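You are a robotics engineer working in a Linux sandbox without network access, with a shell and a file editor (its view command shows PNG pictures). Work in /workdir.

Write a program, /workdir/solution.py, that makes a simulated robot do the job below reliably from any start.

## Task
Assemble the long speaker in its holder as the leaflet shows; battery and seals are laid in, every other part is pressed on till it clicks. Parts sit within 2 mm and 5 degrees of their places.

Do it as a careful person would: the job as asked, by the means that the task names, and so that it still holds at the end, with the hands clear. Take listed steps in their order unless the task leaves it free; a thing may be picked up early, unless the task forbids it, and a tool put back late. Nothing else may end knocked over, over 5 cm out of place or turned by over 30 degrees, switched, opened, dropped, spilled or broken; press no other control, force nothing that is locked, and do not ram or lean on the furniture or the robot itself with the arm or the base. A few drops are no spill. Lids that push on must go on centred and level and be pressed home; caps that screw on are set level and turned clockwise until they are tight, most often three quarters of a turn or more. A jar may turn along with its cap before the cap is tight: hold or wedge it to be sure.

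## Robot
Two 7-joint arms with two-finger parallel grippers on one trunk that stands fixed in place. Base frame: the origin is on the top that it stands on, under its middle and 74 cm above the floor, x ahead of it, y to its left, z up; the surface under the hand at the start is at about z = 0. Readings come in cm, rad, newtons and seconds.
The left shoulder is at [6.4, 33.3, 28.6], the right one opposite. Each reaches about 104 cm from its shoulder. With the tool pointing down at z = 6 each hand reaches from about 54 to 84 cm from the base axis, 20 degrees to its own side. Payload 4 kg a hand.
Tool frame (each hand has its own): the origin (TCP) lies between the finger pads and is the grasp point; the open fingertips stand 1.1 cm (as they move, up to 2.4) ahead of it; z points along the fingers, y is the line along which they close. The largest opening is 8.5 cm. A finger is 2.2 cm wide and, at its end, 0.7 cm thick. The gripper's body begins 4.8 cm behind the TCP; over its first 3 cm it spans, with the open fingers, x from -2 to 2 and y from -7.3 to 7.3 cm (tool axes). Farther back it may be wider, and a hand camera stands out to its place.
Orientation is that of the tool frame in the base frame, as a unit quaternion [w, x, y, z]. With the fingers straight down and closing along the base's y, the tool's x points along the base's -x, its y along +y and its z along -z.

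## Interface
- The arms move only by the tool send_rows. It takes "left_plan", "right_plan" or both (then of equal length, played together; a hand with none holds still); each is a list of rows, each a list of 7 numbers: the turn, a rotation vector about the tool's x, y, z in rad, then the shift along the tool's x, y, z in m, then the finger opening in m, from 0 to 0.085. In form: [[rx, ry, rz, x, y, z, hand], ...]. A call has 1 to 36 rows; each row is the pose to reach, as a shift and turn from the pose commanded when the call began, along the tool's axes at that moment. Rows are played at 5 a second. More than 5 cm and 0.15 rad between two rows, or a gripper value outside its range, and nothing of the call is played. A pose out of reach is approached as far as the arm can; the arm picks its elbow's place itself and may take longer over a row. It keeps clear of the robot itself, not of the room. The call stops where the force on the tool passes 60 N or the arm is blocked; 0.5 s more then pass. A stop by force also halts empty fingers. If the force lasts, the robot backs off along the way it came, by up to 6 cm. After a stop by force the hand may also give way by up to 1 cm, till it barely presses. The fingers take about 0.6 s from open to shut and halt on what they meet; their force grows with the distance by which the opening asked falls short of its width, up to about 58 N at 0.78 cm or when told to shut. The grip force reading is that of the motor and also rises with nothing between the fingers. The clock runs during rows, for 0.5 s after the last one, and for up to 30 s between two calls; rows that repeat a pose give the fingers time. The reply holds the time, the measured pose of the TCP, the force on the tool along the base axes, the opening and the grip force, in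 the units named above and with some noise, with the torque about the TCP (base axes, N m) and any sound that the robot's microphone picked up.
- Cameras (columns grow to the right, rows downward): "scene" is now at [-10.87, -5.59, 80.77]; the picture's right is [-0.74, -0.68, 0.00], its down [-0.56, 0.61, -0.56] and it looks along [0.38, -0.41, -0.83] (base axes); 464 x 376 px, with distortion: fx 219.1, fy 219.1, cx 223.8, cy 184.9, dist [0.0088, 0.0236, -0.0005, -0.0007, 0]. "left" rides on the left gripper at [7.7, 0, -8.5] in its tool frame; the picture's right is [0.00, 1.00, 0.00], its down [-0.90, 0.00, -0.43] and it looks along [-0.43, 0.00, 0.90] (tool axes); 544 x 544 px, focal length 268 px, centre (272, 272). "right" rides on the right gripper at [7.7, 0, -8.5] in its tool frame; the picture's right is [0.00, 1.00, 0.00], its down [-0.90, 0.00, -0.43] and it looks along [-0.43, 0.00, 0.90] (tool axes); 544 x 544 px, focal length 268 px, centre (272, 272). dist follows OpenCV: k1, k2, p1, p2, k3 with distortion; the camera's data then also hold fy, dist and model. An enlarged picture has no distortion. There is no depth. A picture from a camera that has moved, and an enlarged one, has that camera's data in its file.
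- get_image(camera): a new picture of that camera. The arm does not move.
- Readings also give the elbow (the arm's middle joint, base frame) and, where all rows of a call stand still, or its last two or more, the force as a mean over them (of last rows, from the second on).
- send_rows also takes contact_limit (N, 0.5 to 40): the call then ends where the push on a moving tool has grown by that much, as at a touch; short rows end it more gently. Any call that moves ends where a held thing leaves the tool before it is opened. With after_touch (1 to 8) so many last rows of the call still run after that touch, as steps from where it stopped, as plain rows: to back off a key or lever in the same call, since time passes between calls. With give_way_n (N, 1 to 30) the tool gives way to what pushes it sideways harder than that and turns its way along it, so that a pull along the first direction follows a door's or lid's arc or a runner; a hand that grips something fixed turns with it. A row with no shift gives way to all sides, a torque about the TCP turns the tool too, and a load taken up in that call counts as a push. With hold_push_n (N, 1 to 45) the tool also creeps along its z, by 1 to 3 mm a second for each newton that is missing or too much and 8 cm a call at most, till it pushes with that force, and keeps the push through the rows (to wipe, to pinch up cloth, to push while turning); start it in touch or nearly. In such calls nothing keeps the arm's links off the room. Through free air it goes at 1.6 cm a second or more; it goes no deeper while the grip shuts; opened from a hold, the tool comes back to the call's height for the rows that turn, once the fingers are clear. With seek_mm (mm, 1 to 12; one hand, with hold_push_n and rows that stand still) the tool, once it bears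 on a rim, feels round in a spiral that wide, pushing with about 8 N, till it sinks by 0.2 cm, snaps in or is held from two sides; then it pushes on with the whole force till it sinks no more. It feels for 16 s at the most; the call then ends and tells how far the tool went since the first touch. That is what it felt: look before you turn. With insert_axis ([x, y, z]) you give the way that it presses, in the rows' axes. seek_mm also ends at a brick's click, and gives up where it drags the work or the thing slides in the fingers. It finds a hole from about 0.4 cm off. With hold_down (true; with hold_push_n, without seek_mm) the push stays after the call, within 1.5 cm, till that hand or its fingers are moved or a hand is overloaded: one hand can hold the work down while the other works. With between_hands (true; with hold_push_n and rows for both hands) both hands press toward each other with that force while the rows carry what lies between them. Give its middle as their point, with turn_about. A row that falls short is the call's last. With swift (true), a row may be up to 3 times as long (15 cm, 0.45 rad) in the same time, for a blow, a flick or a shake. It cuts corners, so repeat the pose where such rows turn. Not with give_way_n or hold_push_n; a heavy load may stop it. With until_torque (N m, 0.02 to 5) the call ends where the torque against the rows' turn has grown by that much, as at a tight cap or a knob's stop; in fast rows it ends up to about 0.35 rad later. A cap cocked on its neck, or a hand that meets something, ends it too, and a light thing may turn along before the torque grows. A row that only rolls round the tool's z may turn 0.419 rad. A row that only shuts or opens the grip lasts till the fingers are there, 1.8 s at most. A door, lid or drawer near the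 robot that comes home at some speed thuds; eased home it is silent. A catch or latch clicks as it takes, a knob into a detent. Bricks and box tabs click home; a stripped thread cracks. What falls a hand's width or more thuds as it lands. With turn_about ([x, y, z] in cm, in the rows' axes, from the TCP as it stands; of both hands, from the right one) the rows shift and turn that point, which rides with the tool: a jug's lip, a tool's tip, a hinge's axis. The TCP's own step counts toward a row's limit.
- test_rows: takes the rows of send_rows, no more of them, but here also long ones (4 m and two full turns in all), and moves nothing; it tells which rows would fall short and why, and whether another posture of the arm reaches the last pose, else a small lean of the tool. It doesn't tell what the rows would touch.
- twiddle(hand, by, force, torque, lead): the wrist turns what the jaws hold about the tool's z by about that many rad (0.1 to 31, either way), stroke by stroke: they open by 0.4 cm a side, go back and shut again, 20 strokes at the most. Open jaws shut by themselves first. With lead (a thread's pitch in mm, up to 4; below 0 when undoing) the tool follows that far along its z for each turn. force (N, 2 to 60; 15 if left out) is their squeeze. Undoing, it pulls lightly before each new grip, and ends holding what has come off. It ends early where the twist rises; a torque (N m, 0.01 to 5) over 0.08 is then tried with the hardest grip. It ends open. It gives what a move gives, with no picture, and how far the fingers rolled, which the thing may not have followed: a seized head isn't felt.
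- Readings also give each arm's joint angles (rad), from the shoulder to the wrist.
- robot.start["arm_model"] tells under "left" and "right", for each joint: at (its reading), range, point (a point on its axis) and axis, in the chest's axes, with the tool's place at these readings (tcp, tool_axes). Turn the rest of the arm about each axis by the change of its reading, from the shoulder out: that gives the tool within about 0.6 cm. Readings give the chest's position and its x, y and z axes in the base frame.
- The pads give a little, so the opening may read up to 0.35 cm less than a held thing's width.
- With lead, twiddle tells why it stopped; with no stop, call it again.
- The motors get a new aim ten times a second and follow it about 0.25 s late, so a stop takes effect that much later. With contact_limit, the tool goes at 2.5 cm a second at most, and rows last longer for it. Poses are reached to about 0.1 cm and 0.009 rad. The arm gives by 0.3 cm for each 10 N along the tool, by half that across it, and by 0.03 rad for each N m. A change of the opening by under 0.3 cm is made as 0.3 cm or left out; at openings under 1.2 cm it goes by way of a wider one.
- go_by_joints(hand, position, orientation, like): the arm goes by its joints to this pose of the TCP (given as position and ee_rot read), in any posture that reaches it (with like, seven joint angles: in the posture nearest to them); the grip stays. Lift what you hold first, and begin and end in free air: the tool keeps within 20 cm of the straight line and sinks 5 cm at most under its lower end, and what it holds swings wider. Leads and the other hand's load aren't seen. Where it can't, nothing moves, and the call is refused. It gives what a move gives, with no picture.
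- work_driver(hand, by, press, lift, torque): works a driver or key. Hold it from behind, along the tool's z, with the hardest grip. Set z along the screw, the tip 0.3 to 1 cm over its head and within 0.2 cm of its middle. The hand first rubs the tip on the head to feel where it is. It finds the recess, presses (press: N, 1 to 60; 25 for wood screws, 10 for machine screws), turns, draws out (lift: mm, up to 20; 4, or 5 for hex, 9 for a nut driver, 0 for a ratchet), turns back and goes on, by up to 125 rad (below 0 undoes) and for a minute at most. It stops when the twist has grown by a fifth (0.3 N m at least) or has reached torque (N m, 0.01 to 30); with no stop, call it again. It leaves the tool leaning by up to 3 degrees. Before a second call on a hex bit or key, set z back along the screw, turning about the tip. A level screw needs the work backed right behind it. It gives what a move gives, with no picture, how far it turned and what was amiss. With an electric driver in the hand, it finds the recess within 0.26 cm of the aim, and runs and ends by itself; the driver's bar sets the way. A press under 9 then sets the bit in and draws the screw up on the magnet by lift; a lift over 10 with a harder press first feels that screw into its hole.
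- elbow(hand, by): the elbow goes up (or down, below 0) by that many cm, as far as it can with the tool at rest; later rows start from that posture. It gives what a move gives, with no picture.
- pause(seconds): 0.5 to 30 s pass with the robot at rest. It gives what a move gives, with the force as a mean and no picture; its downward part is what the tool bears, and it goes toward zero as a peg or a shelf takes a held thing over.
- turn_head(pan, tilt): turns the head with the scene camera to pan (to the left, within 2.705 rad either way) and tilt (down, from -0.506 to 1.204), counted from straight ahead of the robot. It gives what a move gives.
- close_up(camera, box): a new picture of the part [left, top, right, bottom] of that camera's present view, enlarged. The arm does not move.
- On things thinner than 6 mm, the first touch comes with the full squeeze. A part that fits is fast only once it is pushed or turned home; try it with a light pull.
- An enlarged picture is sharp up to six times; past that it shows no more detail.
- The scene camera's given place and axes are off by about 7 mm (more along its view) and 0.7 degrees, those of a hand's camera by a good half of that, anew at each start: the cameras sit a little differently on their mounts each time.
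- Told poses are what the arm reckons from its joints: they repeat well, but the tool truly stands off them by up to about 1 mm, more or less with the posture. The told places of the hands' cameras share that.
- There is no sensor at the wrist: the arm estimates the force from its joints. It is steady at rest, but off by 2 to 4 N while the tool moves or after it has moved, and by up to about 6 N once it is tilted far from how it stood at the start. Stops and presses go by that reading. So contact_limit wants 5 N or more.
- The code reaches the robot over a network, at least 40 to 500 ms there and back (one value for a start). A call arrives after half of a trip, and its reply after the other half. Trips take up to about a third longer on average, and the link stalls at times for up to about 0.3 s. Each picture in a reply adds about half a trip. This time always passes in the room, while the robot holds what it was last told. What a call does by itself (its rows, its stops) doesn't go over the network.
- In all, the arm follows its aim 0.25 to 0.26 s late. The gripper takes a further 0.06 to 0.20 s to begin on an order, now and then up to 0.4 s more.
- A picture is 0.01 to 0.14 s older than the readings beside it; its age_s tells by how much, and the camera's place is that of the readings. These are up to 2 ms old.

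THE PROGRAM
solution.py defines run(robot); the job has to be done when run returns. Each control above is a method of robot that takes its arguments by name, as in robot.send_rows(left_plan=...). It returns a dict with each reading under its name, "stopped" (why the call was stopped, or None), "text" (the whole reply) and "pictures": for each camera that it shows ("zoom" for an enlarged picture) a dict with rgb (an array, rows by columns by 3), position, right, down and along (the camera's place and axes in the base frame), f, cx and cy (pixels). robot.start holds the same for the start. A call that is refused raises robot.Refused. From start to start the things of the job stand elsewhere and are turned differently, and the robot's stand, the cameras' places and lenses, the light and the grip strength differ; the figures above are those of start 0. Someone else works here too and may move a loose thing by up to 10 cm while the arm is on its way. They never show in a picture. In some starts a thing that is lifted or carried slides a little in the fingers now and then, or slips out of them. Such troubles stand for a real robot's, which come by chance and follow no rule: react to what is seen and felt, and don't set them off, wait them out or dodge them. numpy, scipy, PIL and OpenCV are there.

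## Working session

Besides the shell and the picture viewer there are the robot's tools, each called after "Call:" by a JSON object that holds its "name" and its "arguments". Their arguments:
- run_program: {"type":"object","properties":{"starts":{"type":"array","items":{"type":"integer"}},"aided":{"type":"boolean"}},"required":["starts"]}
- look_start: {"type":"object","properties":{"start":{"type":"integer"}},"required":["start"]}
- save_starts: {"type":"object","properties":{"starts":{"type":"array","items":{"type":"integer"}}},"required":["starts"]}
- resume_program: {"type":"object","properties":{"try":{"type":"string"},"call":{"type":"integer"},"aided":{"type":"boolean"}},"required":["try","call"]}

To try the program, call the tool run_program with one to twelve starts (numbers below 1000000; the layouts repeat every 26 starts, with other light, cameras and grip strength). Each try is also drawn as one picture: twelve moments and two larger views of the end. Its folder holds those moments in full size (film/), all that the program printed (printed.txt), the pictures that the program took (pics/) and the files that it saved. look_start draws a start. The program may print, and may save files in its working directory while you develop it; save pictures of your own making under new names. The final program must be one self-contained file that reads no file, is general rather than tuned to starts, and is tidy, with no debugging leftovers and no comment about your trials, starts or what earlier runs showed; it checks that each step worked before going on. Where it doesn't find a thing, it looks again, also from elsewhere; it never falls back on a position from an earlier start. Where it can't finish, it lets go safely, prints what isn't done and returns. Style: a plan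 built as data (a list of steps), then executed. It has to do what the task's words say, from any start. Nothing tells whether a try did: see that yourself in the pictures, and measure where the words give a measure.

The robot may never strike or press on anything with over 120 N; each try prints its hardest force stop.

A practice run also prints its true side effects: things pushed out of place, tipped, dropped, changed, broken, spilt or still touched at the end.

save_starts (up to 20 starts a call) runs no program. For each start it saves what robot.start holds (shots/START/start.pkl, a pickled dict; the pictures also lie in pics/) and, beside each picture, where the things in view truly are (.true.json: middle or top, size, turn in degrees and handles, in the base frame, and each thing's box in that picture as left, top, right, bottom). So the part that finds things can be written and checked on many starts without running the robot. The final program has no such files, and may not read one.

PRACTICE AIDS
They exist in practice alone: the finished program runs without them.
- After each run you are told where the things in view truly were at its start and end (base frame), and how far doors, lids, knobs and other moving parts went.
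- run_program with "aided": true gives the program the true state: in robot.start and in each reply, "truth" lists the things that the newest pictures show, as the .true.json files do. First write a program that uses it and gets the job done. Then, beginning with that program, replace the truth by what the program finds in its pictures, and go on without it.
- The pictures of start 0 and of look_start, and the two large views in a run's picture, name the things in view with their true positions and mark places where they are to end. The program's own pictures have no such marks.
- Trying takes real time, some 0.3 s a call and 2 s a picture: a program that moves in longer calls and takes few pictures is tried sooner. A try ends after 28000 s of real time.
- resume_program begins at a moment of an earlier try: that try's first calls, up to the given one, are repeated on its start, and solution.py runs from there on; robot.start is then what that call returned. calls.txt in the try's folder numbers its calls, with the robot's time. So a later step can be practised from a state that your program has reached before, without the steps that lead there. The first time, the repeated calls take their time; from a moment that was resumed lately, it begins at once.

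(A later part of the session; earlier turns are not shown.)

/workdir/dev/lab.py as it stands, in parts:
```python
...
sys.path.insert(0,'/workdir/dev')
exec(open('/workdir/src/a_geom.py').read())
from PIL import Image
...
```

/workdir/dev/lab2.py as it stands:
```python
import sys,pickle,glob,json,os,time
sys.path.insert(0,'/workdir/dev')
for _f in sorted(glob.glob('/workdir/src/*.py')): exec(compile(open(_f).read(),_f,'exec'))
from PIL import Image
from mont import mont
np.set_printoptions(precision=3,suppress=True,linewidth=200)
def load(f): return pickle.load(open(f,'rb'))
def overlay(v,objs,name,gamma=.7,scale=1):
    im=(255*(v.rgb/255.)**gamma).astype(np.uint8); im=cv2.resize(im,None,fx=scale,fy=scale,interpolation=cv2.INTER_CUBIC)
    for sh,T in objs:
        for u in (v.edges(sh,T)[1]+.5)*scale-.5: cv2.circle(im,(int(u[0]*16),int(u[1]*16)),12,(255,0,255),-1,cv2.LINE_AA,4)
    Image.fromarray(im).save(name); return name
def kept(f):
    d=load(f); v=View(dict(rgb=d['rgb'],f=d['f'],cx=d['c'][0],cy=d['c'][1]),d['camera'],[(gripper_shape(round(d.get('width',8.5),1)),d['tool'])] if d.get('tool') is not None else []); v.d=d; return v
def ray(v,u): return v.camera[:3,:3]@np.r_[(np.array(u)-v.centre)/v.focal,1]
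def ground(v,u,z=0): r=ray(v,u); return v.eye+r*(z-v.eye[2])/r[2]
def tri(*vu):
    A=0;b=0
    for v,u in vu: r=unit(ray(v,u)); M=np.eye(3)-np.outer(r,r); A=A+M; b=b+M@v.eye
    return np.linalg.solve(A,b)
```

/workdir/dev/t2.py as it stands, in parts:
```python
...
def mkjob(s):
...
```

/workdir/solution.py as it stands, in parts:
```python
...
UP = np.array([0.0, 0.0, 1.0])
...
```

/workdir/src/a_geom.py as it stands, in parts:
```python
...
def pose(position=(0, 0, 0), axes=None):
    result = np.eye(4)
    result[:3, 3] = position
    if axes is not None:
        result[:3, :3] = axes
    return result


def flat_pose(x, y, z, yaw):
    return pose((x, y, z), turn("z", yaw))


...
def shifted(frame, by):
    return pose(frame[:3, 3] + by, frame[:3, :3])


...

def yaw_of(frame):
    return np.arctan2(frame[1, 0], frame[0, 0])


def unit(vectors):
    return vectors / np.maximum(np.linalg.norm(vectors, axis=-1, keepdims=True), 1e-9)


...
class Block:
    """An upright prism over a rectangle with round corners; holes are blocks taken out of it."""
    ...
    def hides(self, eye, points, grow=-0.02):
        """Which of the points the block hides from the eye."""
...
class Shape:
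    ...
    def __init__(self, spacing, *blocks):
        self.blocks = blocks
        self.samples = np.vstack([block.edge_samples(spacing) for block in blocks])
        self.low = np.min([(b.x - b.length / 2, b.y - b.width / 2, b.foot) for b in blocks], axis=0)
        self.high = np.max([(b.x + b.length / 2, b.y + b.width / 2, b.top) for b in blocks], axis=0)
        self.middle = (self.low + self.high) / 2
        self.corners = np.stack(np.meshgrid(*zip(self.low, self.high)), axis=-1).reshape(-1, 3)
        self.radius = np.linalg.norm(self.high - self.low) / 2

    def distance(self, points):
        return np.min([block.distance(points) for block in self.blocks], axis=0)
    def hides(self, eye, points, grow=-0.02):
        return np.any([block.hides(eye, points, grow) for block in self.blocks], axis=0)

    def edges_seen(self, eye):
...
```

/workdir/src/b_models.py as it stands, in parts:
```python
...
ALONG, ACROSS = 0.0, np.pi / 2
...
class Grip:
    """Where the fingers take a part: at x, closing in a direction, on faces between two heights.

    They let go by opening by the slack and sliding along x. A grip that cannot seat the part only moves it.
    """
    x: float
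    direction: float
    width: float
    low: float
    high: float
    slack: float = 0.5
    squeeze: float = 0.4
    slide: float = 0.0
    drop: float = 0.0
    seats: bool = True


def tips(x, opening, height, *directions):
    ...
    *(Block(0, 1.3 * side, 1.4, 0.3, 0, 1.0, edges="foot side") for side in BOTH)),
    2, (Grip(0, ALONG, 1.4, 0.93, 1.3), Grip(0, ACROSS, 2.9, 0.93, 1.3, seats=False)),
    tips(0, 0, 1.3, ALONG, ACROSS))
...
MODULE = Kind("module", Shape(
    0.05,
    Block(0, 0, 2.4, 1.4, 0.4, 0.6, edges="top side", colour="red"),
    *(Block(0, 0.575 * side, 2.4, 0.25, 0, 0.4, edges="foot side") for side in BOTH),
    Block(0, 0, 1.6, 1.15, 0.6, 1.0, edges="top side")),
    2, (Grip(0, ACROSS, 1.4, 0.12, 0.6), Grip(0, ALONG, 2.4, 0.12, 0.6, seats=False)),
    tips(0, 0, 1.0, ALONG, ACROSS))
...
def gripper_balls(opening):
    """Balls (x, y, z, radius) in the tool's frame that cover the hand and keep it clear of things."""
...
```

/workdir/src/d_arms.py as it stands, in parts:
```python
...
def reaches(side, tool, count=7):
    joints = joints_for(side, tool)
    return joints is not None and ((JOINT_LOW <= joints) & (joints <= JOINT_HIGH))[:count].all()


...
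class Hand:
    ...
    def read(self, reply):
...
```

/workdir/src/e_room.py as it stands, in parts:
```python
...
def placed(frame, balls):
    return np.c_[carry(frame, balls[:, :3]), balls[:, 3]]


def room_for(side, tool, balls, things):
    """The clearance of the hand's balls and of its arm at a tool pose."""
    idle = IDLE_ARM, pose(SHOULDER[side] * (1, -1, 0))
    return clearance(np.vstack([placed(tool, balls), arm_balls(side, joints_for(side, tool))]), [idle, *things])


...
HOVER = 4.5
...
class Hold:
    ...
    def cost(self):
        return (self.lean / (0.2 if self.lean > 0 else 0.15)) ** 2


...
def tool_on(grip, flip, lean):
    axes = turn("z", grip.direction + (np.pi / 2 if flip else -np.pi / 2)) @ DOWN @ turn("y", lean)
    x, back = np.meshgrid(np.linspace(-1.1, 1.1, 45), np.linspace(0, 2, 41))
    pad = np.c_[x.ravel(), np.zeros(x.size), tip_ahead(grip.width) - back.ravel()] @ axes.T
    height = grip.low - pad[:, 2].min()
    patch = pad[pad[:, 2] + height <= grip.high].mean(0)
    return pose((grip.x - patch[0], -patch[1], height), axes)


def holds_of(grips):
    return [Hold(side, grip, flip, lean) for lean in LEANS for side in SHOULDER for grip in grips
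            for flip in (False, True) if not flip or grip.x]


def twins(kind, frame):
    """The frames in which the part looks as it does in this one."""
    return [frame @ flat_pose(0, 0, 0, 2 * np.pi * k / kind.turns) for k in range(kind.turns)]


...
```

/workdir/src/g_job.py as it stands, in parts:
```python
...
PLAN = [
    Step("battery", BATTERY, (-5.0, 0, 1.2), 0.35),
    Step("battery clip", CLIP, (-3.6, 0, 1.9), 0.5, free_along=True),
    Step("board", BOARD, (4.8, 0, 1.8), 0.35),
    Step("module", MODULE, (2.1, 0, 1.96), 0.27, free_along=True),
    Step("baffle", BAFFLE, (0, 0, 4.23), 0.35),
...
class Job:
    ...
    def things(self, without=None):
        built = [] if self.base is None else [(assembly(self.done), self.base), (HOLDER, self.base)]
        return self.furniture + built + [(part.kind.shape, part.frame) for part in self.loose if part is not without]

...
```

View /workdir/start0/pics/000_scene.png

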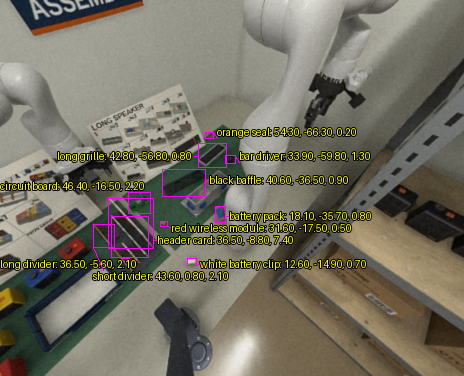

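```bash
cd /workdir; cat > dev/t3.py <<'EOF'
from t2 import *
def diag(s,kind,ndone):
    job=mkjob(s); job.done=tuple(PLAN[:ndone])
    for st in job.done:
        ps=[p for p in job.loose if p.kind is st.kind]
        if ps: job.loose.remove(ps[0])
    part=[p for p in job.loose if p.kind is kind][0]; print(s,kind.name,part.frame[:2,3],np.degrees(yaw_of(part.frame)).round(),'base',job.base[:2,3])
    rows=[]; things=job.things(part)
    grips=list(kind.grips)+[Grip(0,d,2.6,.12,.6,seats=False) for d in np.radians([15,30,45,60,75,105,120,135,150,165])]
    for hold in holds_of(grips):
        for fr in twins(kind,part.frame):
            tool=fr@hold.tool; path=[shifted(tool,h*UP) for h in (0,HOVER+2,1.2,3)]
            if not all(reaches(hold.side,t) for t in path[:2]): continue
            b=gripper_balls(round(hold.grip.width+.7,2))
            r=[min(room_for(hold.side,t,b,[th]) for t in path) for th in things]
            k=int(np.argmin(r)); rows.append((r[k],hold.side,round(np.degrees(hold.lean)),hold.grip.x,round(np.degrees(hold.grip.direction)),k,things[k][1][:2,3].round(),(placed(tool,b)@(0,0,1,-1)).min().round(2)))
    rows.sort(key=lambda r:-r[0])
    for r in rows[:8]: print('   ',round(r[0],2),*r[1:])
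    print('  plain'); 
    for r in [r for r in rows if r[4] in (0,90)][:4]: print('   ',round(r[0],2),*r[1:])
diag(21,MODULE,3); diag(23,MODULE,3)
EOF
cd dev; python t3.py
```

```text
21 module [ 8.7 26.3] 16.0 base [19. 10.]
    -0.27 left 50 0 0 0 [0. 0.] 0.15
    -0.36 left 50 0 15 0 [0. 0.] 0.16
    -0.42 left 45 0 0 0 [0. 0.] 0.16
    -0.45 left 45 0 15 0 [0. 0.] 0.16
    -0.5 right -20 0 0 0 [0. 0.] 0.17
    -0.53 right -30 0 0 0 [0. 0.] 0.16
    -0.54 right -25 0 0 0 [0. 0.] 0.16
    -0.58 right -20 0 15 0 [0. 0.] 0.17
  plain
    -0.27 left 50 0 0 0 [0. 0.] 0.15
    -0.42 left 45 0 0 0 [0. 0.] 0.16
    -0.5 right -20 0 0 0 [0. 0.] 0.17
    -0.53 right -30 0 0 0 [0. 0.] 0.16
23 module [ 13.1 -36.9] 80.0 base [ 24. -40.]
    0.45 right 45 0 165 0 [0. 0.] 0.16
    0.33 right 45 0 150 0 [0. 0.] 0.16
    0.06 right 45 0 0 0 [0. 0.] 0.16
    -0.02 right 50 0 0 2 [ 24. -40.] 0.15
    -0.06 right 50 0 150 2 [ 24. -40.] 0.16
    -0.13 right 50 0 135 0 [0. 0.] 0.16
    -0.17 right 50 0 165 2 [ 24. -40.] 0.16
    -0.22 right 45 0 135 0 [0. 0.] 0.16
  plain
    0.06 right 45 0 0 0 [0. 0.] 0.16
    -0.02 right 50 0 0 2 [ 24. -40.] 0.15
    -0.39 right 50 0 90 0 [0. 0.] 0.13
    -0.71 right 45 0 90 0 [0. 0.] 0.13
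```

```bash
cd /workdir; df -h . | tail -1; cp -r src src_old
python - <<'EOF'
import re
def sub(f,a,b,n=1):
    s=open(f).read(); assert s.count(a)>=1,(f,a); open(f,'w').write(s.replace(a,b) if n==0 else s.replace(a,b,n))
# geometry: quick bounding test
sub('src/a_geom.py','''        self.radius = np.linalg.norm(self.high - self.low) / 2
''','''        self.radius = np.linalg.norm(self.high - self.low) / 2
        self.box = Block(*self.middle[:2], *(self.high - self.low)[:2], self.low[2], self.high[2])
''')
sub('src/a_geom.py','''        return np.any([block.hides(eye, points, grow) for block in self.blocks], axis=0)
''','''        hidden = self.box.hides(eye, points, max(grow, 0.01))
        if hidden.any():
            hidden[hidden] = np.any([block.hides(eye, points[hidden], grow) for block in self.blocks], axis=0)
        return hidden
''')
sub('src/a_geom.py','''def yaw_of(frame):''','''def on_table(frame):
    return flat_pose(*frame[:2, 3], 0, yaw_of(frame))


def yaw_of(frame):''')
sub('src/a_geom.py','''def unit(vectors):''','''def gap(first, second):
    """The distance between two poses, seen from above."""
    return np.linalg.norm(first[:2, 3] - second[:2, 3])


def unit(vectors):''')
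# grips with a sideways offset
sub('src/b_models.py','''at x, closing in a direction''','''at (x, y), closing in a direction''')
sub('src/b_models.py','''    seats: bool = True
''','''    seats: bool = True
    y: float = 0.0
''')
sub('src/b_models.py','''    2, (Grip(0, ALONG, 1.4, 0.93, 1.3), Grip(0, ACROSS, 2.9, 0.93, 1.3, seats=False)),''',
'''    2, (Grip(0, ALONG, 1.4, 0.93, 1.3), Grip(0, ACROSS, 2.9, 0.93, 1.3, seats=False),
        Grip(0, ALONG, 1.4, 0.5, 1.3, seats=False, y=1.1)),''')
sub('src/b_models.py','''    2, (Grip(0, ACROSS, 1.4, 0.12, 0.6), Grip(0, ALONG, 2.4, 0.12, 0.6, seats=False)),''',
'''    2, (Grip(0, ACROSS, 1.4, 0.12, 0.6), Grip(0, ALONG, 2.4, 0.12, 0.6, seats=False),
        Grip(0.8, ACROSS, 1.4, 0.12, 0.6, seats=False), Grip(0, ALONG, 2.4, 0.12, 0.6, seats=False, y=0.45)),''')
sub('src/e_room.py','''pose((grip.x - patch[0], -patch[1], height), axes)''','''pose((grip.x - patch[0], grip.y - patch[1], height), axes)''')
sub('src/e_room.py','''if not flip or grip.x]''','''if not flip or grip.x or grip.y]''')
sub('src/e_room.py','''        return (self.lean / (0.2 if self.lean > 0 else 0.15)) ** 2''','''        off_centre = not self.grip.seats and bool(self.grip.x or self.grip.y)
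        return (self.lean / (0.2 if self.lean > 0 else 0.15)) ** 2 + 3 * off_centre''')
EOF
cd dev; sed -i 's/grips=list(kind.grips)+.*/grips=kind.grips/; s/hold.grip.x,/(hold.grip.x,hold.grip.y),/' t3.py; python t3.py
```

```text
/dev/vda        252G  2.3G   79G   3% /
21 module [ 8.7 26.3] 16.0 base [19. 10.]
    0.17 left 50 (0, 0.45) 0 0 [0. 0.] 0.15
    0.02 left 45 (0, 0.45) 0 0 [0. 0.] 0.16
    -0.05 right -20 (0, 0.45) 0 0 [0. 0.] 0.17
    -0.08 right -30 (0, 0.45) 0 0 [0. 0.] 0.16
    -0.09 right -25 (0, 0.45) 0 0 [0. 0.] 0.16
    -0.27 left 50 (0, 0.0) 0 0 [0. 0.] 0.15
    -0.42 left 45 (0, 0.0) 0 0 [0. 0.] 0.16
    -0.5 right -20 (0, 0.0) 0 0 [0. 0.] 0.17
  plain
    0.17 left 50 (0, 0.45) 0 0 [0. 0.] 0.15
    0.02 left 45 (0, 0.45) 0 0 [0. 0.] 0.16
    -0.05 right -20 (0, 0.45) 0 0 [0. 0.] 0.17
    -0.08 right -30 (0, 0.45) 0 0 [0. 0.] 0.16
23 module [ 13.1 -36.9] 80.0 base [ 24. -40.]
    0.48 right 45 (0, 0.45) 0 2 [ 24. -40.] 0.16
    0.06 right 45 (0, 0.0) 0 0 [0. 0.] 0.16
    -0.02 right 50 (0, 0.0) 0 2 [ 24. -40.] 0.15
    -0.05 right 50 (0.8, 0.0) 90 0 [0. 0.] 0.13
    -0.24 right 50 (0, 0.45) 0 2 [ 24. -40.] 0.15
    -0.27 right 45 (0.8, 0.0) 90 0 [0. 0.] 0.13
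    -0.3 right 50 (0, 0.45) 0 0 [0. 0.] 0.15
    -0.39 right 45 (0, 0.45) 0 0 [0. 0.] 0.16
  plain
    0.48 right 45 (0, 0.45) 0 2 [ 24. -40.] 0.16
    0.06 right 45 (0, 0.0) 0 0 [0. 0.] 0.16
    -0.02 right 50 (0, 0.0) 0 2 [ 24. -40.] 0.15
    -0.05 right 50 (0.8, 0.0) 90 0 [0. 0.] 0.13
```

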